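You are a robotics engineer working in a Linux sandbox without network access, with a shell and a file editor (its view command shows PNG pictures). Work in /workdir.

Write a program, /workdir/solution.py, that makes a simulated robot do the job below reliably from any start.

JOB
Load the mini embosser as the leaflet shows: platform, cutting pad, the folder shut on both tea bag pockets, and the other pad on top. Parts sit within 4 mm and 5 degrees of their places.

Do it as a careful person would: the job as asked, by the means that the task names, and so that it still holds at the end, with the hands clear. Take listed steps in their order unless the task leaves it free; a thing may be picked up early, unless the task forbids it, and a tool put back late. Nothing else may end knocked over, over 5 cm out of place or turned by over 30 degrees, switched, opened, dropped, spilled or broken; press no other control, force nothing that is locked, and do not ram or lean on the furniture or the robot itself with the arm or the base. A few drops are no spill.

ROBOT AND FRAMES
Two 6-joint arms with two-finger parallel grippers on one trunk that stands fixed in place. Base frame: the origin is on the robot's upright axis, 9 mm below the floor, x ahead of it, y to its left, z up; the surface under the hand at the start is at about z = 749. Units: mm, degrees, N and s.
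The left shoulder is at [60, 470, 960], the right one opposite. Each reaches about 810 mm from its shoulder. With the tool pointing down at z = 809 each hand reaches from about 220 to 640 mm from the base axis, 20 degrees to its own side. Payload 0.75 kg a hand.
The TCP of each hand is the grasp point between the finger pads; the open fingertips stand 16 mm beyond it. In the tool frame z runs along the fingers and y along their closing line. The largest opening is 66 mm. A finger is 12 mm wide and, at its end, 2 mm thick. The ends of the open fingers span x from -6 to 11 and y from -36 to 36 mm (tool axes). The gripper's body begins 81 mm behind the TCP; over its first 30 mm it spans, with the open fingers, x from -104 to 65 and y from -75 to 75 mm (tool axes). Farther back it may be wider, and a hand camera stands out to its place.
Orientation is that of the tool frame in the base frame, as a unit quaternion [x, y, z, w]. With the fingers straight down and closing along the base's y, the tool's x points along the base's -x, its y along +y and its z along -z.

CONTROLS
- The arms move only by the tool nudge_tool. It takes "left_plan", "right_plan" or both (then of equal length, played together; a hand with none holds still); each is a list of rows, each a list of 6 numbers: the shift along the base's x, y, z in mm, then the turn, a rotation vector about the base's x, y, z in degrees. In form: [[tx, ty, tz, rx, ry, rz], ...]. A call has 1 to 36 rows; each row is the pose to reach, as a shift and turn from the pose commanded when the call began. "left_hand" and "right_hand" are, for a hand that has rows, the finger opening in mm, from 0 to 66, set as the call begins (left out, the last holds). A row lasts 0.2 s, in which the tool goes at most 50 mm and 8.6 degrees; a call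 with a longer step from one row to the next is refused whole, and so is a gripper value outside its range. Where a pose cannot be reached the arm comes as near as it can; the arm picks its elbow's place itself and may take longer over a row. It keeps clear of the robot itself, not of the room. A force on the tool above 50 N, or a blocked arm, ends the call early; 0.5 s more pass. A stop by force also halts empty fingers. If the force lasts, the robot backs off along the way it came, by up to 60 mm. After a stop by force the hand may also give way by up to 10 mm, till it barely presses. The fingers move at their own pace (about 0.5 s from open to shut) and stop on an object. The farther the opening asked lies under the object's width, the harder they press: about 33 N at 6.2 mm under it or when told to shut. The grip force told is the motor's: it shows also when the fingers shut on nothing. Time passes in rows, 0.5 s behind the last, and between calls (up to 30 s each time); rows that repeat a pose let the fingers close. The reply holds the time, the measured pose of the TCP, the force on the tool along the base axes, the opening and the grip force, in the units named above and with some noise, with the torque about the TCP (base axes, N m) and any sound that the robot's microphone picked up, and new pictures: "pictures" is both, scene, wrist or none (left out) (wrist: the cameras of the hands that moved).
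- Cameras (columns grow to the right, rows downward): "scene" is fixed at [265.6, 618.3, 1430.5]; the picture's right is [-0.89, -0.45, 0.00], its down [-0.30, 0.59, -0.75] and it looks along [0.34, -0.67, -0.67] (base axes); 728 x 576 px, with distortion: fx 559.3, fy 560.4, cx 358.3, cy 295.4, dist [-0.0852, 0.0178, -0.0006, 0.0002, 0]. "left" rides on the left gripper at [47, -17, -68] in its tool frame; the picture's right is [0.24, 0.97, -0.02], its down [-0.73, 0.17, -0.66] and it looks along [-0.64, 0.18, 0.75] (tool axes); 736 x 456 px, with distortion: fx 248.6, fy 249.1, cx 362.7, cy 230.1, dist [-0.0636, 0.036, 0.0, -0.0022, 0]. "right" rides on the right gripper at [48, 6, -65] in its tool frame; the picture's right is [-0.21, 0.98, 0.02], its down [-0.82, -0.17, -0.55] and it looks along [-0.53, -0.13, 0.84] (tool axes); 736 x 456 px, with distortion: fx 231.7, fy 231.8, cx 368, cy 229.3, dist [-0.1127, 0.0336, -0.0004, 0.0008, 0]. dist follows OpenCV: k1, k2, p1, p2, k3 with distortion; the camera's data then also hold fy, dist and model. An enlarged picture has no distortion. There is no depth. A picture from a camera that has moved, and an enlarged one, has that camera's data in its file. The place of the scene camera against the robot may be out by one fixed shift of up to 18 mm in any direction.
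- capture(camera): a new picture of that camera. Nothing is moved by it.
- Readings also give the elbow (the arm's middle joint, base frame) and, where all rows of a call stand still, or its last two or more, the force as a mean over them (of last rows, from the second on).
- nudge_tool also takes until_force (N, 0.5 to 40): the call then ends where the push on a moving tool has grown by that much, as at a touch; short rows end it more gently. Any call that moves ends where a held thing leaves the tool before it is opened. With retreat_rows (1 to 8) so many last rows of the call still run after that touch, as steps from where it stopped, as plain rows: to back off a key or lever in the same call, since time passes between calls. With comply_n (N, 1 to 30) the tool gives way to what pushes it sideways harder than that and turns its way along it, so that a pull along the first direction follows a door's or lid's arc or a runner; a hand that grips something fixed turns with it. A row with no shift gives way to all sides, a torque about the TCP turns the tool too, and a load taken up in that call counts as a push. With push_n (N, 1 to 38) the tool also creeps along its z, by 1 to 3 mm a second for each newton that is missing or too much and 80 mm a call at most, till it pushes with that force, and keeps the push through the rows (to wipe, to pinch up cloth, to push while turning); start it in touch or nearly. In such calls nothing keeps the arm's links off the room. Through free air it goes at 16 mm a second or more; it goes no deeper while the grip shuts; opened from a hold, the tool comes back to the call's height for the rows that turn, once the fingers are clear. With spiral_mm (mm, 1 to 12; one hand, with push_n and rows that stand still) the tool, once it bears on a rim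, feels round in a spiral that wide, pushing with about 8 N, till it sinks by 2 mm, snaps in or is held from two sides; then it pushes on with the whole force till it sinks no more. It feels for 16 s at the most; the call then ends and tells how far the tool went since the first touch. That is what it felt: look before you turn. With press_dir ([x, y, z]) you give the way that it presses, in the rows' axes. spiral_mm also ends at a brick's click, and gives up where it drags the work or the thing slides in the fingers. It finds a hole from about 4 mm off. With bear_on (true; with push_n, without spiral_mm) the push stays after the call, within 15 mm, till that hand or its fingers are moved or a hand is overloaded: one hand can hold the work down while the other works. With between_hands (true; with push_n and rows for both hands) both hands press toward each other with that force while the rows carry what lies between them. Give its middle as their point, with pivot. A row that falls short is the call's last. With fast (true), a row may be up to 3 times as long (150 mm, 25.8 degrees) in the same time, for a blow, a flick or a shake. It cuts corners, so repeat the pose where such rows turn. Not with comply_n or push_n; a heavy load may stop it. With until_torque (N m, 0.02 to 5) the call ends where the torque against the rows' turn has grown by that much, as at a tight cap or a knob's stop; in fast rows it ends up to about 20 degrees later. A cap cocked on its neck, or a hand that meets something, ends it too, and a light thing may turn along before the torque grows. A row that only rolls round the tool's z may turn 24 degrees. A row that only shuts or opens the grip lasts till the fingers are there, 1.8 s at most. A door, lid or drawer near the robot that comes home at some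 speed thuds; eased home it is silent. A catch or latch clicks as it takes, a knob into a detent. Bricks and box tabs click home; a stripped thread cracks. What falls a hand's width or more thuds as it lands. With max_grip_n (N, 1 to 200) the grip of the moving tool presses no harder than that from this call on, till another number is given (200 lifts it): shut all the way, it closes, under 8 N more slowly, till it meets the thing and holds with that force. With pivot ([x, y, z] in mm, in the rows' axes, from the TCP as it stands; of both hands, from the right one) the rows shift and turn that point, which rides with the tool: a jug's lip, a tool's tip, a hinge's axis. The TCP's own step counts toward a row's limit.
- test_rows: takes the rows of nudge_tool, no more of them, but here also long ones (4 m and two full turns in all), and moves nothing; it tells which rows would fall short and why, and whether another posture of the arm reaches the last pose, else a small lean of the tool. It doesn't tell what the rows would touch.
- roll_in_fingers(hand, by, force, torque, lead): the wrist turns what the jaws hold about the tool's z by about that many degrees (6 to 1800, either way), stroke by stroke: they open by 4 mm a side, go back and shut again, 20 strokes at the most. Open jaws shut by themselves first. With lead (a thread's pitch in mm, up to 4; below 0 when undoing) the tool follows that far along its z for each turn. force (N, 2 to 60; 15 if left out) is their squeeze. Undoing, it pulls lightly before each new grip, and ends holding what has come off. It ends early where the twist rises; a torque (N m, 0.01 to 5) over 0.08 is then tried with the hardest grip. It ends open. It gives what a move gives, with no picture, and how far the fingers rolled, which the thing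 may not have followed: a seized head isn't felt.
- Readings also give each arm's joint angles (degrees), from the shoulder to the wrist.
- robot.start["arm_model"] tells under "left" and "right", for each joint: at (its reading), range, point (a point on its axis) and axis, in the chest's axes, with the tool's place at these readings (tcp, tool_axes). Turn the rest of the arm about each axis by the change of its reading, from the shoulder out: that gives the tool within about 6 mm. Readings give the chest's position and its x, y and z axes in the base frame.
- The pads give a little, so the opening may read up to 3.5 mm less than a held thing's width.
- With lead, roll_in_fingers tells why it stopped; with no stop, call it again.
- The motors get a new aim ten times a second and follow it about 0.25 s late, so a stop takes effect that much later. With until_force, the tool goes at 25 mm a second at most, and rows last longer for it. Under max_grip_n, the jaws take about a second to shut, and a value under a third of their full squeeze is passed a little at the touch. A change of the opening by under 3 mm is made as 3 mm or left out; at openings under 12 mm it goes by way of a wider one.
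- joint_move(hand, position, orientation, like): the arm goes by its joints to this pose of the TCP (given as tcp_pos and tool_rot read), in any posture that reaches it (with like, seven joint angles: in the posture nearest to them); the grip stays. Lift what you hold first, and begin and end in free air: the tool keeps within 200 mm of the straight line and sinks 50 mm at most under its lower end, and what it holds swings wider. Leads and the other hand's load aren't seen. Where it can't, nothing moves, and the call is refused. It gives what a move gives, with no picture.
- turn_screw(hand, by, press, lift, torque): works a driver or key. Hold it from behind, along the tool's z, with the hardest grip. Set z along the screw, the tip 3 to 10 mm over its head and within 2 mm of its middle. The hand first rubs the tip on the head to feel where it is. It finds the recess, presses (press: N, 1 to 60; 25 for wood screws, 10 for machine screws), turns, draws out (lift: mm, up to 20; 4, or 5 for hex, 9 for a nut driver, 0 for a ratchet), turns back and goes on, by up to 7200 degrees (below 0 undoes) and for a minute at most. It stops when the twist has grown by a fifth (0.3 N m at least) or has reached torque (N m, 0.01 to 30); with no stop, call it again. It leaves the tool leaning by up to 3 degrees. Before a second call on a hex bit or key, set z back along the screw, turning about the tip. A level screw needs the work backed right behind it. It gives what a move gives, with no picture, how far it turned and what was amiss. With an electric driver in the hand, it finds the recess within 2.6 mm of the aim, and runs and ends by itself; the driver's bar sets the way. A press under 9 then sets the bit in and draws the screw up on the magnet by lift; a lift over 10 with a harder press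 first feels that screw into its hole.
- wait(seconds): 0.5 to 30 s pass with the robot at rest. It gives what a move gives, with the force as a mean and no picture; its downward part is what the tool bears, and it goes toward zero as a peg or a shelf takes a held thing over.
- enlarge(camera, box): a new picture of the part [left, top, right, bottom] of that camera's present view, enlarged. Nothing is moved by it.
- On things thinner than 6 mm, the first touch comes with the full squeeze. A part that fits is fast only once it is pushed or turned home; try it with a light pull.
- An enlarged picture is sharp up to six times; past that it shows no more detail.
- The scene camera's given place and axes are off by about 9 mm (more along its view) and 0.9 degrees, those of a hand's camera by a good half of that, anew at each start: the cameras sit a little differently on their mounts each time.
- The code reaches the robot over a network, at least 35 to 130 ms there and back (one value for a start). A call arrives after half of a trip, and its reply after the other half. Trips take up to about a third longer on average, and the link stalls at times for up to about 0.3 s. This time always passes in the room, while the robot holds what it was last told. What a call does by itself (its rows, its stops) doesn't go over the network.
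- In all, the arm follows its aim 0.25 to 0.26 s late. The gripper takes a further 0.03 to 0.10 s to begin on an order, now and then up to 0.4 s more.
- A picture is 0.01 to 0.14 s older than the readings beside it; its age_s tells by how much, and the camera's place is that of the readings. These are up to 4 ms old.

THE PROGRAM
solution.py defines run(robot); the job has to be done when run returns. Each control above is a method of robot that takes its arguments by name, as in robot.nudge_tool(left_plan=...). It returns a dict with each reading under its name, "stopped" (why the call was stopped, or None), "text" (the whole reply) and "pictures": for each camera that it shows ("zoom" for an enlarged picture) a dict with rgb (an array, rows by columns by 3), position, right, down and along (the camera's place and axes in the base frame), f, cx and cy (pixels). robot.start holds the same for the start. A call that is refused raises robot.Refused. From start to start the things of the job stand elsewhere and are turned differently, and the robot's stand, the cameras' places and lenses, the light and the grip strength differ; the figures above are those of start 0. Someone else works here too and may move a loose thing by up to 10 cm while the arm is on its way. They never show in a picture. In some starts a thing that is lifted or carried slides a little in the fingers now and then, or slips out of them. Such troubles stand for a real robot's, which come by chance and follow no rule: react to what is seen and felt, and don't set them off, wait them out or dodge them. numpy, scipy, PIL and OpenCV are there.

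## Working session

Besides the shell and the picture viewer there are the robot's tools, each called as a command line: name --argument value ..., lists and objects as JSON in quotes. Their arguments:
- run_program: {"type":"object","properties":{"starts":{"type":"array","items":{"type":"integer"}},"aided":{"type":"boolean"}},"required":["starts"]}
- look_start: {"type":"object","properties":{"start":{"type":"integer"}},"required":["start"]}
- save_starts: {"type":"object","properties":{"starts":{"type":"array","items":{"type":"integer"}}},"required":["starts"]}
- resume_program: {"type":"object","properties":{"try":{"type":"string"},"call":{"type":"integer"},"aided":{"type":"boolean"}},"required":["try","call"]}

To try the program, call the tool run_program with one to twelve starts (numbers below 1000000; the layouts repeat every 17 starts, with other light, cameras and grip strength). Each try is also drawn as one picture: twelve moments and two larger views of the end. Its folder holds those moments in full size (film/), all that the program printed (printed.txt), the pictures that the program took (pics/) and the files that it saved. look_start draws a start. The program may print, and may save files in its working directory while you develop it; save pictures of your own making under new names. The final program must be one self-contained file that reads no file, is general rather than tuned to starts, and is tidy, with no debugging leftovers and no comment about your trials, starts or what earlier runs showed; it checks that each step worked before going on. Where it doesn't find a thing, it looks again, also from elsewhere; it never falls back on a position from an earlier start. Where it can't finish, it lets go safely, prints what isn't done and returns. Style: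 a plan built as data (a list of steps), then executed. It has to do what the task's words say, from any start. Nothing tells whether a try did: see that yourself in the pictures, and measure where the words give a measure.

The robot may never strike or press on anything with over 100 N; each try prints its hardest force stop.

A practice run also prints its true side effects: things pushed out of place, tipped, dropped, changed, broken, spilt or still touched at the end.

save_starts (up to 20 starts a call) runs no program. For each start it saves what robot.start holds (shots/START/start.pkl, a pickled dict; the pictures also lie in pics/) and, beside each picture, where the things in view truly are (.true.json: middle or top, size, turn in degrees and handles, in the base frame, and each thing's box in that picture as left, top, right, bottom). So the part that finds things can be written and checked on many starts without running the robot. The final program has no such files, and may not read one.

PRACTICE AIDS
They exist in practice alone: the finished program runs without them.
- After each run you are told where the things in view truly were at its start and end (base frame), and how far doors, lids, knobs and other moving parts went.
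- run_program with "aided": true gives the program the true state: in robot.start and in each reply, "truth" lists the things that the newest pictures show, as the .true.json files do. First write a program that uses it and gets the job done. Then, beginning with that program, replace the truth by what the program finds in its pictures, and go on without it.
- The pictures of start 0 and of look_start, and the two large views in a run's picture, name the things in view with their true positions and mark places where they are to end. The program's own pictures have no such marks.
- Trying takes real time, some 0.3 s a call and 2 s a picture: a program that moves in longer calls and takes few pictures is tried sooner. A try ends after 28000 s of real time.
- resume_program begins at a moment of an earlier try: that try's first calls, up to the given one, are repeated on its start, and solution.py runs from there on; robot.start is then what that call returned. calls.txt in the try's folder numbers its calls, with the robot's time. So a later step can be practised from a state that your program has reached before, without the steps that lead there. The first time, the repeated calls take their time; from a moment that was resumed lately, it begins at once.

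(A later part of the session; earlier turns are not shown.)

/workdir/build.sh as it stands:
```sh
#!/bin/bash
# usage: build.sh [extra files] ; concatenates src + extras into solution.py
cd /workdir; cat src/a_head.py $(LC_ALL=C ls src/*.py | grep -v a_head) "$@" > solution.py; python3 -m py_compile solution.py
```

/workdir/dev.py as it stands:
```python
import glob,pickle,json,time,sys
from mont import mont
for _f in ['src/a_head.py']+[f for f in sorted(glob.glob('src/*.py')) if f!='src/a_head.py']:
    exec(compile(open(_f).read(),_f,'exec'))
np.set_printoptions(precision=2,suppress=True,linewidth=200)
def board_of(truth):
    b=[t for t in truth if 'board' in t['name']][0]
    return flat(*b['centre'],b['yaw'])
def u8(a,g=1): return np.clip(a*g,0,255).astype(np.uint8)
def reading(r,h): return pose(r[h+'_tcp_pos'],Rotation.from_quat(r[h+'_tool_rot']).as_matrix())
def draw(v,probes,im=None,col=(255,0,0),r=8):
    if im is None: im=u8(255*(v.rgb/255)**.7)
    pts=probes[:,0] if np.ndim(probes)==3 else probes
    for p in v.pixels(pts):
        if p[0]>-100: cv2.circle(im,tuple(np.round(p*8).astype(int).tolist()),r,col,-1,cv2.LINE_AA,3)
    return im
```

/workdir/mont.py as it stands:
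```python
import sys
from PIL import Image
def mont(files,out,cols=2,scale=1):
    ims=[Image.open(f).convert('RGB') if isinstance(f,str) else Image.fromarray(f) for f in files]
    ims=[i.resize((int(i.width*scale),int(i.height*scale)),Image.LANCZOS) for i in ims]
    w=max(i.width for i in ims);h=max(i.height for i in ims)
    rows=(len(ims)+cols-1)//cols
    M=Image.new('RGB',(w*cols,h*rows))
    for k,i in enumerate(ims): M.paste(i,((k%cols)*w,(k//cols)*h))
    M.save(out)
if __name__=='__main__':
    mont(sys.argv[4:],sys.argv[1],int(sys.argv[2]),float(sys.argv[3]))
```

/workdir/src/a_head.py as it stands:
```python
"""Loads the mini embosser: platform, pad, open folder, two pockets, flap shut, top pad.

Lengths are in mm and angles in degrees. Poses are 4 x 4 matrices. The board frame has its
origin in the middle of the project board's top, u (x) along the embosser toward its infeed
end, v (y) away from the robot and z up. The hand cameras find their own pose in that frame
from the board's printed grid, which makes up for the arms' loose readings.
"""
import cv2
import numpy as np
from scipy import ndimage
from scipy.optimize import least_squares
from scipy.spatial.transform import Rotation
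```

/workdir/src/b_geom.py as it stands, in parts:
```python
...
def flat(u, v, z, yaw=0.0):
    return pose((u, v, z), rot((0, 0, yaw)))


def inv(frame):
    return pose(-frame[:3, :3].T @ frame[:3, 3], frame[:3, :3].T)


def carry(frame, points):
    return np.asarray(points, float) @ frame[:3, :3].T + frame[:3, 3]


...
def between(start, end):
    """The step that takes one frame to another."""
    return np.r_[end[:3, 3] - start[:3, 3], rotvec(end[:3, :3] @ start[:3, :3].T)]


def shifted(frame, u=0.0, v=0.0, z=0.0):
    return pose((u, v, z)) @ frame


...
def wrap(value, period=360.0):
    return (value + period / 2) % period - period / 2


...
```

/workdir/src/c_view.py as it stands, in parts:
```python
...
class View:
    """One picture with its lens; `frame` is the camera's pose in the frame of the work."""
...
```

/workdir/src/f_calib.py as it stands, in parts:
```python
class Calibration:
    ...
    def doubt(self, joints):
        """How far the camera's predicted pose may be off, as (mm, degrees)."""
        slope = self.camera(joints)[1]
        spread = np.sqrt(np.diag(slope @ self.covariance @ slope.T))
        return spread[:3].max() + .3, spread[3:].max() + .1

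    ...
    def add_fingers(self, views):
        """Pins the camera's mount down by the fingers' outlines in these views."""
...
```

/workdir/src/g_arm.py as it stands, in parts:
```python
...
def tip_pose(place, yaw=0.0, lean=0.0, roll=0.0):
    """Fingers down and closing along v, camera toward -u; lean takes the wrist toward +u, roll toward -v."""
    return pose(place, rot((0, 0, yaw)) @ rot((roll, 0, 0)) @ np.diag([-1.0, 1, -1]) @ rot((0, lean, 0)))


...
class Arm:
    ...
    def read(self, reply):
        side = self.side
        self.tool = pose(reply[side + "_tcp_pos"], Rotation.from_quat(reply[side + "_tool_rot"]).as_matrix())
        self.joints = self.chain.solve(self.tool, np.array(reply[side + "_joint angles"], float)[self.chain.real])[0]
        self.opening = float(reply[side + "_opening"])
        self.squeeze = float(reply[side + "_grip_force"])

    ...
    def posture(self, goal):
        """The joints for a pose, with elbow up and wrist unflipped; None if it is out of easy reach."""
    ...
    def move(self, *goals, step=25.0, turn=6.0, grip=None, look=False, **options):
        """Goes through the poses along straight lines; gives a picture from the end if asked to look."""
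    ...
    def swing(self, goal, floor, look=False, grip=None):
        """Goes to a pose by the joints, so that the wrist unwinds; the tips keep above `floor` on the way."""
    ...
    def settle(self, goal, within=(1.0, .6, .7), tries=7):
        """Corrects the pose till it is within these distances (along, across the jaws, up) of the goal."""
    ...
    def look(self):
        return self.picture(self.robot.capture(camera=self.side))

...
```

View /workdir/start0/pics/000_scene.png

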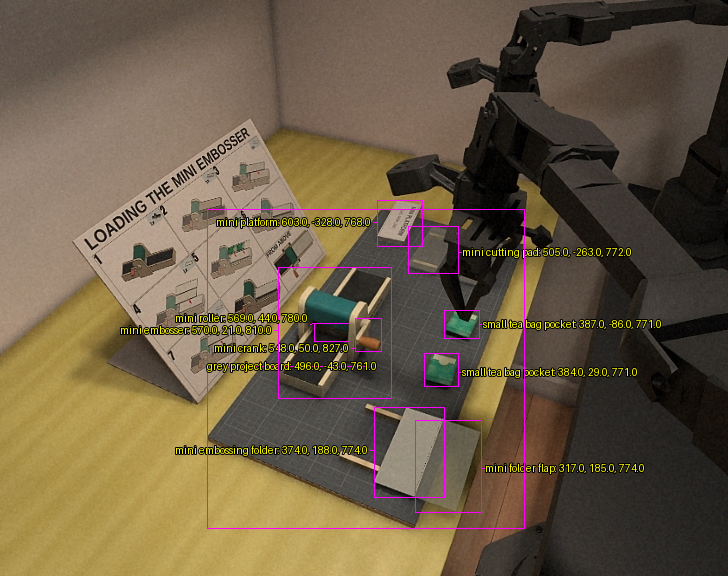

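```bash
cd /workdir && cat exp1.py && ls shots/0 shots/0/pics runs/006_start13 my && cat shots/0/pics/*scene*.true.json | head -c 4000
```

```text
import pickle
def tool_axes(yaw,lean=0,roll=0):
    return rot((0,0,yaw))@np.diag([-1.,1,-1])@rot((roll,0,0))@rot((0,lean,0))
def run(robot):
    s=robot.start;log=[s];rng=np.random.default_rng(1)
    b=[t for t in s['truth'] if 'board' in t['name']][0];B=flat(*b['centre'],b['yaw'])
    ch={h:Chain(s,h) for h in('left','right')}
    cmd={h:pose(s[h+'_tcp_pos'],np.diag([-1.,1,-1])) for h in ch}
    qc={h:ch[h].solve(cmd[h],ch[h].at)[0] for h in ch}
    def goq(h,q,pic=None,slow=1,**k):
        T=ch[h].forward(q);d=between(cmd[h],T)
        n=int(min(34,max(1,slow*np.ceil(max(norm(d[:3])/30,norm(d[3:])/6,np.abs(q-qc[h]).max()/6)))))
        rows=[between(cmd[h],ch[h].forward(qc[h]+(q-qc[h])*(i+1)/n)).tolist() for i in range(n)]
        rows.append(rows[-1])
        if pic:k['pictures']=pic
        r=robot.nudge_tool(**{h+'_plan':rows},**k);cmd[h]=T;qc[h]=q;r['cmd']=(h,T,n);log.append(r)
        if r['stopped']:print(r['stopped'])
    def go(h,T,pic=None,**k):
        q=qc[h];d=between(cmd[h],T)
        for t in np.linspace(.1,1,10):q,m=ch[h].solve(moved(cmd[h],d*t),q)
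        if m>.1 or q[1]>66 or q[2]<25 or abs(q[5])>170 or q[4]<12: return False
        goq(h,q,pic,**k);return True
    try:
        go('left',B@pose((-280,-60,150),tool_axes(180,20)),'wrist')
        go('right',B@pose((150,-40,150),tool_axes(0,30)),'wrist')
        for h in('right','left'):
            n=0
            while n<(22 if h=='right' else 10):
                if h=='right':
                    p=rng.uniform((0,-120,60),(260,80,120))
                    if p[0]<150 and p[1]>-30:p[2]+=30
                    T=B@pose(p,tool_axes(rng.uniform(-20,20) if n%4 else rng.uniform(20,170),rng.uniform(10,42) if n%4 else 0))
                else: T=B@pose(rng.uniform((-290,-120,60),(-200,-40,130)),tool_axes(rng.uniform(150,200) if n%3 else rng.uniform(10,150),rng.uniform(0,35) if n%3 else 0))
                if not go(h,T,'wrist'):continue
                n+=1
                if n%3==0:
                    for i in range(6): goq(h,qc[h]+rng.normal(0,.9,6),'wrist' if i==5 else None,slow=1+i%3)
        for g in (56,42,20,0,66): goq('left',qc['left'],'wrist',slow=3,left_hand=g);goq('right',qc['right'],'wrist',slow=3,right_hand=g)
    finally: pickle.dump(log,open('log.pkl','wb'))
my:
a.png
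b.png
c.png
d.png
fing.pkl
fits.pkl
leaf.png

runs/006_start13:
calls.txt
film
film.png
log.pkl
pics
printed.txt
solution.py

shots/0:
pics
start.pkl

shots/0/pics:
000_left.json
000_left.png
000_left.true.json
000_right.json
000_right.png
000_right.true.json
000_scene.json
000_scene.png
000_scene.true.json
{"time_s": 0.0, "things": [{"name": "mini platform", "centre": [603.0, -328.0, 768.0], "size": [146.0, 58.0, 14.0], "yaw": 96.0, "tilt": 0, "foot_top_z": [761.0, 774.0], "box": [377, 200, 422, 246]}, {"name": "mini cutting pad", "centre": [505.0, -263.0, 772.0], "size": [146.0, 58.0, 3.0], "yaw": -89.0, "tilt": 0, "foot_top_z": [770.0, 775.0], "box": [408, 226, 458, 273]}, {"name": "mini embossing folder", "centre": [374.0, 188.0, 774.0], "size": [132.0, 56.0, 2.0], "yaw": 93.0, "tilt": 0, "foot_top_z": [773.0, 775.0], "box": [374, 407, 444, 497]}, {"name": "small tea bag pocket", "centre": [384.0, 29.0, 771.0], "size": [58.0, 44.0, 1.0], "yaw": -83.0, "tilt": 0, "foot_top_z": [771.0, 772.0], "box": [424, 353, 458, 386]}, {"name": "small tea bag pocket", "centre": [387.0, -86.0, 771.0], "size": [58.0, 44.0, 1.0], "yaw": -91.0, "tilt": 0, "foot_top_z": [771.0, 772.0], "box": [444, 310, 479, 338]}, {"name": "mini cutting pad", "centre": [402.0, -266.0, 772.0], "size": [146.0, 58.0, 3.0], "yaw": -88.0, "tilt": 0, "foot_top_z": [770.0, 775.0]}, {"name": "mini folder flap", "centre": [317.0, 185.0, 774.0], "handles": [[289.0, 184.0, 774.0]], "moves": "turns", "axis": [0.06, -1.0, 0.0], "pivot": [346.0, 187.0, 776.0], "now": 180.0, "shut_open": [0.0, 180.0], "box": [415, 420, 481, 512]}, {"name": "mini crank", "centre": [548.0, 50.0, 827.0], "handles": [[488.0, 75.0, 827.0]], "moves": "turns", "axis": [1.0, 0.03, 0.0], "pivot": [569.0, 44.0, 827.0], "now": -0.0, "shut_open":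 [0.0, 360.0], "box": [355, 318, 381, 351]}, {"name": "grey project board", "centre": [496.0, -43.0, 761.0], "size": [660.0, 320.0, 24.0], "yaw": -88.0, "tilt": 0, "foot_top_z": [749.0, 773.0], "box": [207, 209, 524, 528]}, {"name": "mini embosser", "centre": [570.0, 21.0, 810.0], "size": [275.0, 101.0, 98.0], "yaw": -88.0, "tilt": 0, "foot_top_z": [761.0, 859.0], "box": [278, 267, 391, 398]}, {"name": "mini roller", "centre": [569.0, 44.0, 780.0], "moves": "turns", "axis": [-1.0, -0.03, 0.0], "pivot": [569.0, 44.0, 780.0], "now": -0.0, "shut_open": [0.0, 360.0], "box": [314, 323, 349, 341]}]}
```

View /workdir/my/leaf.png

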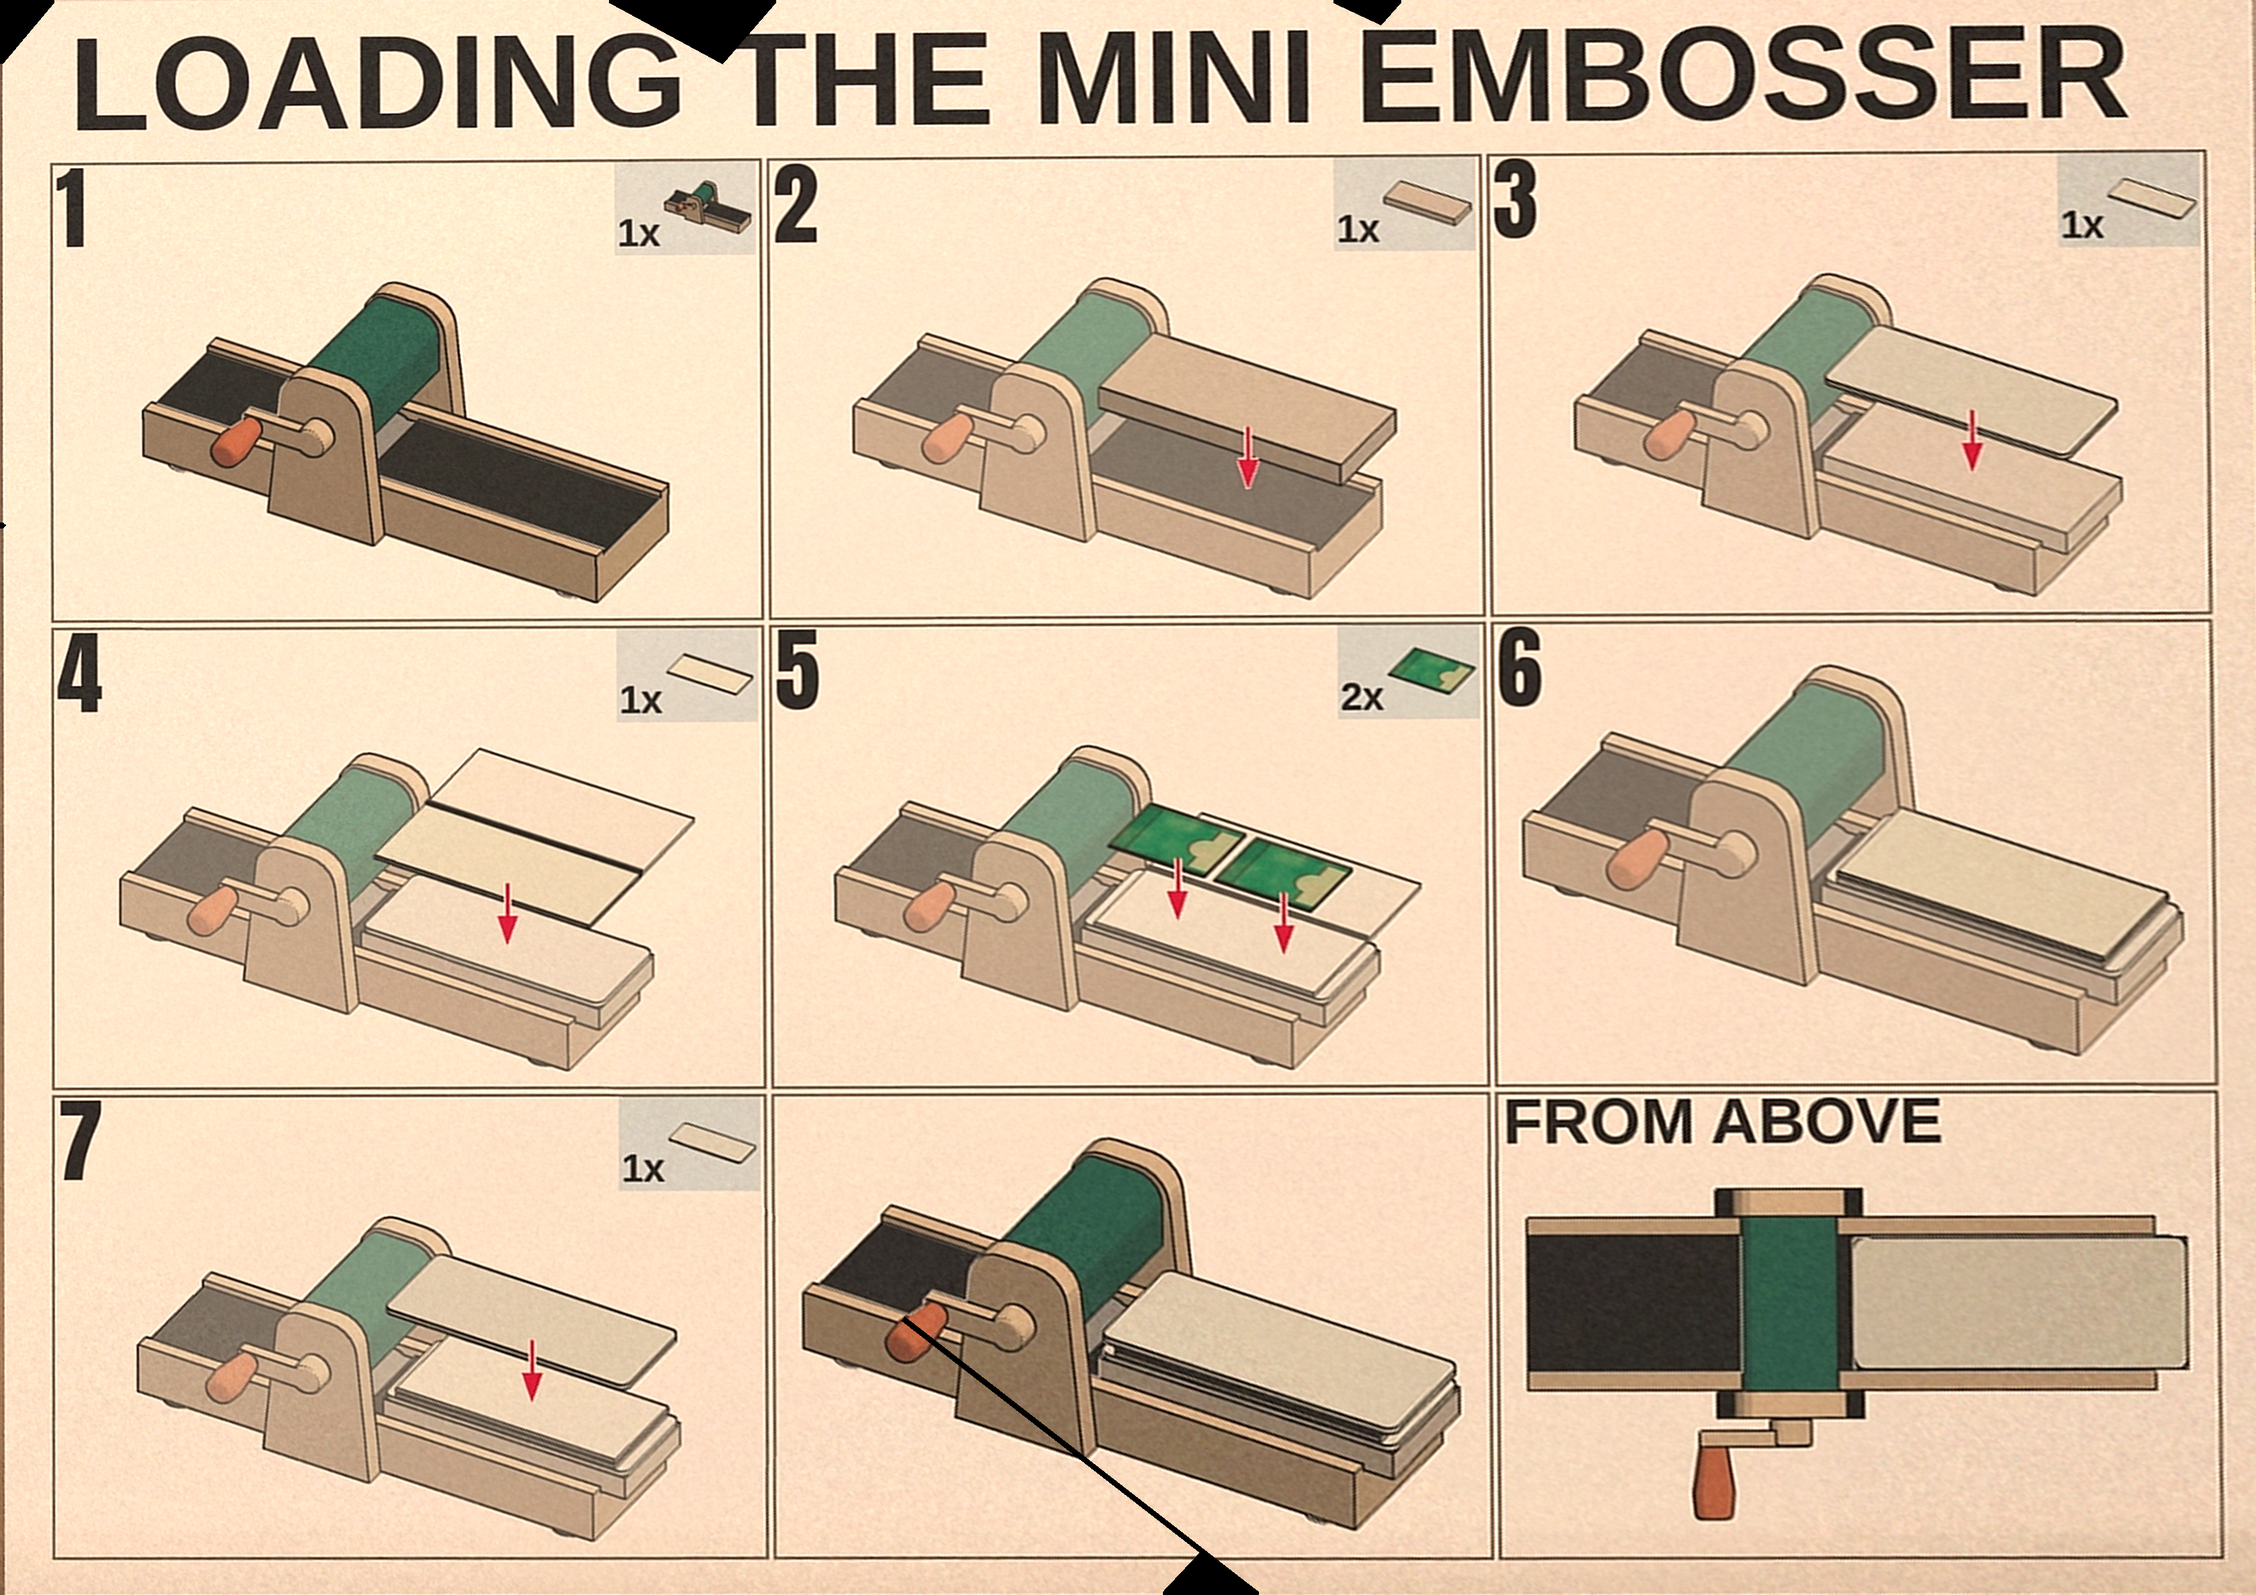

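```bash
cd /workdir && df -h . | tail -1 && cat runs/006_start13/calls.txt | head -5 && ls runs/006_start13/pics | head -8 && cat > devlog.py <<'EOF'


# ---- development logging (never part of the final program)
import pickle, traceback, time
np.set_printoptions(precision=2, suppress=True, linewidth=200)
DEV = {"views": [], "calls": 0, "log": open("dev.txt", "w"), "replies": []}
def say(*a):
    print(f"[{DEV['calls']}]", *a, file=DEV["log"], flush=True)
class Logged:
    def __init__(self, robot):
        self._r = robot; self.start = robot.start; self.Refused = robot.Refused
    def __getattr__(self, name):
        f = getattr(self._r, name)
        def call(**k):
            DEV["calls"] += 1
            r = f(**k)
            DEV["last"] = r
            DEV["replies"].append((DEV["calls"], name, {a: b for a, b in r.items() if a not in ("pictures",)}))
            t = r.get("text", "")
            if r.get("stopped") or "sound" in t or "hear" in t: say("!!", r.get("stopped"), [l for l in t.splitlines() if "sound" in l or "hear" in l])
            return r
        return call
_picture = Arm.picture
def _logged_picture(self, reply):
    v = _picture(self, reply)
    p = reply["pictures"][self.side]
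    v.call = DEV["calls"]
    DEV["views"].append(dict(call=DEV["calls"], side=self.side, pic={a: b for a, b in p.items() if a != "rgb"}, frame=v.frame, tip=v.tip,
        joints=v.joints, opening=v.opening, located=v.located, clear=np.packbits(v.clear), truth=reply.get("truth"),
        jpg=cv2.imencode(".png", np.asarray(p["rgb"])[..., :3])[1]))
    return v
Arm.picture = _logged_picture
def dev_run(body, robot):
    t = time.process_time()
    try: body(Logged(robot))
    except Exception:
        say(traceback.format_exc()); print(traceback.format_exc()[-400:])
    finally:
        say("cpu", time.process_time() - t)
        pickle.dump(dict(views=DEV["views"], replies=DEV["replies"], start={a: b for a, b in robot.start.items() if a != "pictures"}), open("views.pkl", "wb"))
EOF
cat > exp3.py <<'EOF'

def survey(arm, first, rest):
    for g in first:
        v = arm.swing(g, 140, look=True)
        say(arm.side, 'first', v.located, between(arm.tip, g))
        if v.located: break
    views = []
    for g in rest:
        if arm.posture(g) is None: say('skip', g[:3, 3]); continue
        v = arm.swing(g, 120, look=True); views.append(v)
        say(arm.side, v.located, between(arm.tip, g), arm.model.doubt(arm.joints), arm.joints)
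    arm.model.add_fingers(views)
    say(arm.model.numbers, len(arm.model.finger_sightings))
    return views
def body(robot):
    L, R = Arm(robot, 'left'), Arm(robot, 'right')
    survey(L, [tip_pose((u, v, 150), 180, 30) for u, v in ((-200, -30), (-150, -60), (-250, 0), (-180, 20))],
           [tip_pose((-235, -100, 130), 180, 30), tip_pose((-260, -60, 100), 140, 15), tip_pose((-235, -100, 110), 90, 10),
            tip_pose((-235, -110, 100), 10, 0), tip_pose((-235, -100, 90), 190, 30, 15), tip_pose((-235, -115, 70), 180, 35)])
    L.swing(tip_pose((-350, -60, 200), 150, 10), 150)
    survey(R, [tip_pose((u, v, 150), 0, 30) for u, v in ((130, -20), (60, -40), (130, -80), (200, 0))],
           [tip_pose((220, -50, 130), 0, 30), tip_pose((240, 100, 120), 30, 20), tip_pose((180, 40, 110), 90, 10),
            tip_pose((50, 60, 130), -10, 45), tip_pose((-60, -100, 100), 0, 40, 10), tip_pose((40, -100, 80), 0, 35)])
    for p, lean in (((220, -100, 60), 35), ((220, -100, 25), 35), ((220, 3, 70), 35), ((220, 3, 25), 35), ((40, 75, 90), 45), ((40, 75, 50), 45), ((40, -110, 60), 35), ((40, -110, 22), 35), ((-75, -110, 50), 40)):
        g = tip_pose(p, 0, lean)
        if R.posture(g) is None: say('skip', p); continue
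        if p[2] > 55: R.move(shifted(R.tip, z=50))
        R.move(g); c = DEV['calls']; e0 = between(R.tip, g)
        off = R.settle(g); e1 = between(R.tip, g)
        v = R.look()
        say(p, 'first', e0, 'n', DEV['calls'] - c - 1, e1, 'after look', v.located, between(R.tip, g))
def run(robot): dev_run(body, robot)
EOF
./build.sh devlog.py exp3.py
cat >> dev.py <<'EOF'
def load_views(run):
    d=pickle.load(open(glob.glob(f'runs/{run}*/views.pkl')[0] if '/' not in run else run,'rb'));out=[]
    for m in d['views']:
        out.append(Lazy(m))
    return out,d
class Lazy:
    def __init__(s,m): s.m=m; s.call=m['call']; s.side=m['side']
    def __call__(s):
        m=s.m;v=View(dict(m['pic'],rgb=cv2.imdecode(m['jpg'],1)))
        for k in('call','side','frame','tip','joints','opening','located','truth'): setattr(v,k,m[k])
        v.clear=np.unpackbits(m['clear'])[:v.rows*v.cols].reshape(v.rows,v.cols).astype(bool)
        return v
EOF
python3 - <<'EOF'
exec(open('/workdir/dev.py').read())
for s in range(17):
    T={}
    for c in('scene','left','right'):
        for t in json.load(open(f'shots/{s}/pics/000_{c}.true.json'))['things']: T[t['name']]=t
    b=T['grey project board'];B=flat(*b['centre'],b['yaw'])
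    f=T.get('mini embossing folder');fl=T.get('mini folder flap');p=T.get('mini platform')
    st=carry(B,(15,75,0))
    print(s,b['centre'],b['yaw'],'stackR %d'%np.hypot(st[0]-60,st[1]+470),'| folder',f and (f['centre'][:2],wrap(f['yaw']-b['yaw']),'R %d L %d'%(np.hypot(f['centre'][0]-60,f['centre'][1]+470),np.hypot(f['centre'][0]-60,f['centre'][1]-470))),fl and fl['handles'][0][:2],'| plat',p and (carry(inv(B),p['centre']).round()[:2],wrap(p['yaw']-b['yaw']),'R %d'%np.hypot(p['centre'][0]-60,p['centre'][1]+470)))
EOF
```

```text
/dev/vda        252G  2.0G   80G   3% /
1 3.8 s nudge_tool
2 8.0 s nudge_tool
3 14.5 s nudge_tool
4 20.9 s nudge_tool
5 22.7 s nudge_tool
000_left.json
000_left.png
000_right.json
000_right.png
000_scene.json
000_scene.png
001_left.json
001_left.png
0 [496.0, -43.0, 761.0] -88.0 stackR 658 | folder ([374.0, 188.0], -179.0, 'R 729 L 422') [289.0, 184.0] | plat (array([289.,  97.]), -176.0, 'R 561')
1 [396.0, -141.0, 745.0] -93.0 stackR 514 | folder ([292.0, 102.0], 4.0, 'R 617 L 435') [377.0, 104.0] | plat (array([251., 105.]), 0.0, 'R 434')
2 [471.0, -57.0, 751.0] -83.0 stackR 635 | folder ([332.0, 167.0], 177.0, 'R 692 L 407') [247.0, 161.0] | plat (array([190., 119.]), 169.0, 'R 601')
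3 [463.0, -101.0, 748.0] -87.0 stackR 597 | folder ([339.0, 125.0], 179.0, 'R 657 L 443') [254.0, 122.0] | plat (array([217.,  94.]), -174.0, 'R 531')
4 [463.0, -97.0, 754.0] -89.0 stackR 598 | folder ([346.0, 137.0], -168.0, 'R 671 L 438') [263.0, 118.0] | plat (array([288., 126.]), 9.0, 'R 541')
5 [368.0, -97.0, 743.0] -92.0 stackR 522 | folder ([259.0, 142.0], 0.0, 'R 643 L 383') [344.0, 139.0] | plat (array([226.,  83.]), -3.0, 'R 409')
6 [437.0, -174.0, 751.0] -96.0 stackR 526 | folder ([351.0, 73.0], -180.0, 'R 616 L 492') [267.0, 81.0] | plat (array([228.,  89.]), 177.0, 'R 446')
7 [485.0, -88.0, 751.0] -92.0 stackR 618 | folder ([379.0, 147.0], -177.0, 'R 694 L 453') [294.0, 146.0] | plat (array([227.,  89.]), 172.0, 'R 528')
8 [495.0, -82.0, 756.0] -88.0 stackR 633 | folder ([368.0, 149.0], -14.0, 'R 691 L 444') [451.0, 131.0] | plat (array([295., 151.]), 20.0, 'R 604')
9 [425.0, -118.0, 754.0] -96.0 stackR 547 | folder ([333.0, 125.0], -3.0, 'R 654 L 439') [417.0, 112.0] | plat (array([325., 128.]), 37.0, 'R 458')
10 [505.0, -13.0, 751.0] -85.0 stackR 687 | folder ([374.0, 210.0], 171.0, 'R 748 L 407') [289.0, 217.0] | plat (array([226.,  95.]), 169.0, 'R 608')
11 [460.0, -131.0, 745.0] -93.0 stackR 572 | folder ([359.0, 108.0], -171.0, 'R 650 L 469') [275.0, 99.0] | plat (array([221.,  86.]), -178.0, 'R 487')
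12 [484.0, -67.0, 756.0] -85.0 stackR 636 | folder ([349.0, 158.0], 0.0, 'R 691 L 425') [433.0, 165.0] | plat (array([167.,  97.]), 166.0, 'R 588')
13 [495.0, -49.0, 755.0] -93.0 stackR 648 | folder ([390.0, 195.0], -9.0, 'R 742 L 429') [473.0, 177.0] | plat (array([213.,  92.]), 176.0, 'R 554')
14 [472.0, -97.0, 744.0] -96.0 stackR 598 | folder ([378.0, 143.0], -165.0, 'R 690 L 456') [295.0, 130.0] | plat (array([243., 111.]), 176.0, 'R 511')
15 [469.0, -36.0, 750.0] -89.0 stackR 641 | folder ([347.0, 195.0], -165.0, 'R 724 L 397') [266.0, 172.0] | plat (array([278., 148.]), -79.0, 'R 584')
16 [411.0, -76.0, 754.0] -90.0 stackR 570 | folder ([298.0, 160.0], -3.0, 'R 673 L 390') [383.0, 155.0] | plat (array([ 48., -26.]), -176.0, 'R 474')
```

run_program --starts '[0,13]' --aided true

```text
start 0: the program ran to its end; ended at 117 s after 61 calls; force stops 0; side effects: none; picture: runs/009_start0/film.png
truly, at the start (base frame, mm): mini platform middle [603.0, -328.0, 768.0], turned 96.0 degrees; mini cutting pad middle [505.0, -263.0, 772.0], turned -89.0 degrees; mini embossing folder middle [374.0, 188.0, 774.0], turned 93.0 degrees; small tea bag pocket middle [384.0, 29.0, 771.0], turned -83.0 degrees; small tea bag pocket middle [387.0, -86.0, 771.0], turned -91.0 degrees; mini cutting pad middle [402.0, -266.0, 772.0], turned -88.0 degrees; mini folder flap middle [317.0, 185.0, 774.0], turned to 180.0 degrees (shut 0.0, open 180.0); mini crank middle [548.0, 50.0, 827.0], turned to -0.0 degrees (shut 0.0, open 360.0); grey project board middle [496.0, -43.0, 761.0], turned -88.0 degrees; mini embosser middle [570.0, 21.0, 810.0], turned -88.0 degrees; mini roller middle [569.0, 44.0, 780.0], turned to -0.0 degrees (shut 0.0, open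 360.0)
truly, at the end (base frame, mm): mini platform middle [603.0, -328.0, 768.0], turned 96.0 degrees; mini cutting pad middle [505.0, -263.0, 772.0], turned -89.0 degrees; mini embossing folder middle [374.0, 188.0, 774.0], turned 93.0 degrees; small tea bag pocket middle [384.0, 29.0, 771.0], turned -83.0 degrees; small tea bag pocket middle [387.0, -86.0, 771.0], turned -91.0 degrees; mini cutting pad middle [402.0, -266.0, 772.0], turned -88.0 degrees; grey project board middle [496.0, -43.0, 761.0], turned -88.0 degrees; mini crank middle [548.0, 50.0, 827.0], turned to -0.0 degrees (shut 0.0, open 360.0); mini embosser middle [570.0, 21.0, 810.0], turned -88.0 degrees; mini folder flap middle [317.0, 185.0, 774.0], turned to 180.0 degrees (shut 0.0, open 180.0); leaflet middle [797.0, 34.0, 881.0], turned -90.0 degrees
truly, parts that move: mini folder flap turns from 0 (shut) to 180 (open) degrees: 180 at the start, 180 to 180 on the way, 180 at the end; mini crank turns from 0 (shut) to 360 (open) degrees: -0 at the start, -0 to -0 on the way, -0 at the end; mini roller turns from 0 (shut) to 360 (open) degrees: -0 at the start, -0 to -0 on the way, -0 at the end

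start 13: the program ran to its end; ended at 122 s after 62 calls; force stops 0; side effects: none; picture: runs/009_start13/film.png
truly, at the start (base frame, mm): mini platform middle [576.0, -267.0, 762.0], turned 83.0 degrees; mini cutting pad middle [485.0, -269.0, 767.0], turned -94.0 degrees; mini embossing folder middle [390.0, 195.0, 769.0], turned -102.0 degrees; small tea bag pocket middle [390.0, 32.0, 766.0], turned -88.0 degrees; small tea bag pocket middle [383.0, -83.0, 766.0], turned -96.0 degrees; mini cutting pad middle [382.0, -263.0, 767.0], turned -92.0 degrees; mini folder flap middle [446.0, 183.0, 769.0], turned to 180.0 degrees (shut 0.0, open 180.0); mini crank middle [554.0, 39.0, 822.0], turned to -0.0 degrees (shut 0.0, open 360.0); mini embosser middle [573.0, 9.0, 804.0], turned -93.0 degrees; mini roller middle [575.0, 31.0, 775.0], turned to -0.0 degrees (shut 0.0, open 360.0); grey project board middle [495.0, -49.0, 755.0], turned -93.0 degrees
truly, at the end (base frame, mm): mini platform middle [576.0, -267.0, 762.0], turned 83.0 degrees; mini cutting pad middle [485.0, -269.0, 767.0], turned -94.0 degrees; mini embossing folder middle [390.0, 195.0, 769.0], turned -102.0 degrees; small tea bag pocket middle [390.0, 32.0, 766.0], turned -88.0 degrees; small tea bag pocket middle [383.0, -83.0, 766.0], turned -96.0 degrees; mini cutting pad middle [382.0, -263.0, 767.0], turned -92.0 degrees; grey project board middle [495.0, -49.0, 755.0], turned -93.0 degrees; mini crank middle [554.0, 39.0, 822.0], turned to -0.0 degrees (shut 0.0, open 360.0); mini folder flap middle [446.0, 183.0, 769.0], turned to 180.0 degrees (shut 0.0, open 180.0); mini embosser middle [573.0, 9.0, 804.0], turned -93.0 degrees; mini roller middle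 [575.0, 31.0, 775.0], turned to -0.0 degrees (shut 0.0, open 360.0); leaflet middle [771.0, -26.0, 876.0], turned -96.0 degrees
truly, parts that move: mini folder flap turns from 0 (shut) to 180 (open) degrees: 180 at the start, 180 to 180 on the way, 180 at the end; mini crank turns from 0 (shut) to 360 (open) degrees: -0 at the start, -0 to -0 on the way, -0 at the end; mini roller turns from 0 (shut) to 360 (open) degrees: -0 at the start, -0 to -0 on the way, -0 at the end
```

```bash
cd /workdir && cat runs/009_start0/dev.txt; tail -20 runs/009_start13/dev.txt
```

```text
[1] left first True [-9.02 60.02 18.83 -0.32 -3.58  7.94]
[2] left True [-4.97 -0.19 -1.25 -0.13  0.2   0.04] (np.float64(1.0245026551427248), np.float64(0.27250871347394523)) [ 27.13  10.46 112.77  40.9   43.97  98.22]
[3] left True [-0.96 -0.49 -0.71  0.19 -0.56 -0.22] (np.float64(1.0231145463947113), np.float64(0.29293913005401706)) [26.38 25.05 91.88 19.89 64.19 74.4 ]
[4] left True [ 1.3   0.18 -0.87  0.26 -0.21 -0.29] (np.float64(0.8833982514525078), np.float64(0.25822285547185864)) [36.12 24.99 89.2  10.84 70.9  38.51]
[5] left True [-0.16 -0.81 -0.02 -0.45  0.05 -0.04] (np.float64(0.6932910604773392), np.float64(0.21023092880767552)) [ 40.93  19.4   99.72   3.74  57.41 -34.43]
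[7] left True [-0.5  -0.95  0.93  0.01  0.79  0.55] (np.float64(0.7168409987215061), np.float64(0.2287916292620504)) [ 23.24  18.99 111.62  48.83  48.31 101.72]
[8] left True [-1.93  0.77  0.34  0.   -0.01  0.  ] (np.float64(0.657505247639518), np.float64(0.21682451595880253)) [ 25.85  15.94 122.58  60.54  34.35  75.24]
[8] [53.61 26.33 12.19 -0.24 -0.06  2.29  0.36 -0.27  0.05 -3.99  3.16 -1.96 -4.82  3.89 -1.4   0.14  0.07 -0.06] 1
[10] right first True [-16.7   57.91  11.87  -2.97   1.45  -2.63]
[11] right True [-0.13  2.83  0.55  0.38 -0.09  0.16] (np.float64(0.710096216289661), np.float64(0.2008465839657644)) [ 13.19  17.5  103.08  37.22  59.09  86.74]
[11] skip [240. 100. 120.]
[12] right True [ 4.07  2.23 -3.27 -0.68 -0.14  0.23] (np.float64(0.7560235356236835), np.float64(0.22749651183235786)) [25.14 53.68 36.9   6.02 98.92 27.72]
[14] right True [ 1.99  1.26  1.79  0.01 -0.29 -0.91] (np.float64(0.6760749316950988), np.float64(0.17554018331179844)) [ 24.5   42.82  66.94  50.59  54.41 101.23]
[15] right True [ 1.07 -1.06  0.72  0.24 -0.47  0.33] (np.float64(0.5958397560711475), np.float64(0.1778564134555403)) [46.67 32.35 90.08 49.65 30.34 98.88]
[16] right True [-0.32  0.27  0.86  0.07  0.29 -0.31] (np.float64(0.5065166315872454), np.float64(0.15681642102520427)) [36.06 27.66 99.75 48.22 41.95 95.  ]
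[16] [62.35 11.52  6.31  0.18  0.26  1.09  0.1   0.31 -0.08 -1.84 -1.1  -3.23 -2.64  1.84 -2.25  0.11  0.23  0.01] 1
[25] (220, -100, 60) first [ 0.61  2.26  3.02  0.49  0.41 -0.13] n 6 [-0.13  0.42  0.48  0.08  0.02 -0.08] after look True [-0.18  0.52  0.63  0.02  0.05 -0.05]
[30] (220, -100, 25) first [ 0.35  0.37  1.17 -0.09  0.03 -0.31] n 3 [ 0.14 -0.15  0.38  0.15  0.02 -0.04] after look True [ 0.26  0.04  0.38  0.17  0.01 -0.05]
[34] (220, 3, 70) first [-2.09 -0.45 -2.07 -0.19  0.3   0.29] n 1 [-0.   -0.42  0.33  0.14 -0.14  0.02] after look True [ 0.   -0.45  0.28  0.16 -0.13  0.02]
[40] (220, 3, 25) first [ 1.91 -0.6  -1.06  0.2  -0.15 -0.14] n 4 [-0.11  0.17 -0.56  0.09 -0.07 -0.28] after look True [-0.09  0.18 -0.59  0.09 -0.07 -0.29]
[44] (40, 75, 90) first [-0.69 -0.77 -4.49 -0.23  0.17 -0.46] n 1 [-0.57 -0.25  0.16 -0.23 -0.14 -0.05] after look True [-0.57 -0.21 -0.06 -0.22 -0.13 -0.05]
[51] (40, 75, 50) first [-0.15 -0.97 -0.97  0.1  -0.13  0.15] n 5 [ 0.52 -0.32 -0.65 -0.33  0.09 -0.05] after look True [ 0.51 -0.22 -0.83 -0.32  0.08 -0.05]
[54] (40, -110, 60) first [-0.88  0.27 -0.41  0.05 -0.38  0.28] n 0 [-0.88  0.27 -0.41  0.05 -0.38  0.28] after look True [-0.86  0.29 -0.43  0.05 -0.39  0.28]
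[57] (40, -110, 22) first [0.21 0.76 0.72 0.19 0.06 0.04] n 1 [ 0.32 -0.33  0.31 -0.03 -0.11 -0.14] after look True [ 0.4  -0.33  0.3  -0.03 -0.12 -0.14]
[61] (-75, -110, 50) first [ 0.98  0.56 -1.89 -0.18 -0.13 -0.12] n 2 [ 0.1  -0.2   0.05  0.    0.05 -0.1 ] after look True [ 0.07 -0.18  0.15 -0.    0.06 -0.1 ]
[61] cpu 3.765489824
[8] left True [-2.16  0.33  0.64  0.42  0.28  0.02] (np.float64(0.5754381949468631), np.float64(0.182069931205529)) [ 25.65  22.26 113.48  46.88  44.14  71.44]
[8] [47.39 -1.44  4.19  0.19 -0.15 -4.82 -0.02 -0.03 -0.72  4.19 -0.19  1.86 -0.39 -0.31 -4.95  0.03 -0.62  0.09] 1
[10] right first True [-14.14  54.47  28.02  -2.56   6.01 -12.26]
[11] right True [ 1.73 -0.87 -3.89 -0.15 -0.21 -0.07] (np.float64(0.6751658250102328), np.float64(0.19177798042853128)) [ 11.69  10.82 111.25  43.84  52.46  88.64]
[12] right True [-2.08  2.32 -4.08  0.09  0.21  0.08] (np.float64(0.7224217229696358), np.float64(0.20429888099872254)) [ 8.16 45.9  51.06 26.52 87.11 74.77]
[13] right True [ 0.74 -0.65  1.48  0.24  0.59  0.01] (np.float64(0.6308240527994747), np.float64(0.19909921420879473)) [22.64 44.78 54.21 12.02 88.33 30.25]
[15] right True [-0.76  1.55 -1.15  0.05  0.08 -0.19] (np.float64(0.6386947262875217), np.float64(0.17031581838273913)) [22.74 35.77 79.42 58.93 44.02 99.31]
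[16] right True [ 0.46 -1.74 -4.    0.02 -0.7   0.48] (np.float64(0.5961591133299703), np.float64(0.17933012928999106)) [ 46.69  29.94  93.75  54.6   22.14 103.16]
[17] right True [-1.57  0.84  3.04 -0.04  0.22 -0.31] (np.float64(0.5002153577178472), np.float64(0.15572211290632648)) [ 36.26  24.75 105.88  57.36  32.84  95.34]
[17] [58.62 -9.25 -1.3   0.26  0.52 -5.22  0.4   0.48  0.44 -7.25  1.58 -2.37 -4.41 -2.78 12.47 -0.57  0.24 -0.17] 1
[26] (220, -100, 60) first [ 2.16  3.17  1.81  0.51 -0.29 -0.36] n 6 [ 0.08  0.75 -0.15 -0.06  0.09  0.15] after look True [-0.07  0.47  0.07 -0.13  0.08  0.17]
[32] (220, -100, 25) first [-0.78 -2.08 -1.51 -0.13  0.12  0.2 ] n 4 [ 0.6  -0.41 -0.54 -0.03 -0.24 -0.18] after look True [ 0.64 -0.58 -0.41 -0.06 -0.28 -0.17]
[36] (220, 3, 70) first [-0.3  -1.14 -2.68 -0.07  0.52  0.4 ] n 1 [ 0.19  0.59 -0.73  0.23 -0.2  -0.05] after look True [ 0.16  0.51 -0.79  0.23 -0.2  -0.05]
[40] (220, 3, 25) first [ 0.24 -0.9   0.58  0.15 -0.06 -0.46] n 2 [-0.22 -0.1   0.01  0.08 -0.01  0.21] after look True [-0.24 -0.06  0.09  0.07  0.    0.22]
[48] (40, 75, 90) first [-0.29 -0.79 -4.34 -0.35  0.04  0.07] n 5 [-0.4   0.41  0.19 -0.02  0.21 -0.02] after look True [-0.34  0.49  0.16  0.01  0.26 -0.03]
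[52] (40, 75, 50) first [ 1.36  1.45 -0.99  0.39 -0.24 -0.35] n 2 [-0.14 -0.53  0.25 -0.14  0.2  -0.09] after look True [-0.13 -0.51  0.2  -0.11  0.24 -0.1 ]
[57] (40, -110, 60) first [-0.5  -0.09 -1.65  0.08 -0.8   0.11] n 2 [ 0.11  0.11 -0.19  0.11  0.25 -0.2 ] after look True [ 0.18  0.14 -0.17  0.1   0.25 -0.2 ]
[59] (40, -110, 22) first [ 0.93 -0.07 -0.29 -0.   -0.02 -0.11] n 0 [ 0.93 -0.07 -0.29 -0.   -0.02 -0.11] after look True [ 0.88 -0.11 -0.32 -0.01 -0.01 -0.11]
[62] (-75, -110, 50) first [ 1.21 -0.23 -1.28 -0.5   0.1   0.34] n 1 [-0.11 -0.33 -0.64  0.36  0.05 -0.26] after look True [-0.11 -0.43 -0.71  0.36  0.04 -0.26]
[62] cpu 3.863139822
```

```bash
cd /workdir && python3 - <<'EOF'
exec(open('dev.py').read())
a,_=load_views('009_start0');b,_=load_views('009_start13')
print([(v.call,v.side) for v in a]);print([(v.call) for v in b])
g=lambda v:u8(255*(v.rgb/255)**.7)
mont([g(a[i]()) for i in (1,6,8,10,13,20)]+[g(b[i]()) for i in (6,9,19)],'my/a.png',3,.8)
EOF
```

```text
[(1, 'left'), (2, 'left'), (3, 'left'), (4, 'left'), (5, 'left'), (7, 'left'), (8, 'left'), (10, 'right'), (11, 'right'), (12, 'right'), (14, 'right'), (15, 'right'), (16, 'right'), (25, 'right'), (30, 'right'), (34, 'right'), (40, 'right'), (44, 'right'), (51, 'right'), (54, 'right'), (57, 'right'), (61, 'right')]
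[1, 2, 3, 4, 5, 7, 8, 10, 11, 12, 13, 15, 16, 17, 26, 32, 36, 40, 48, 52, 57, 59, 62]
```

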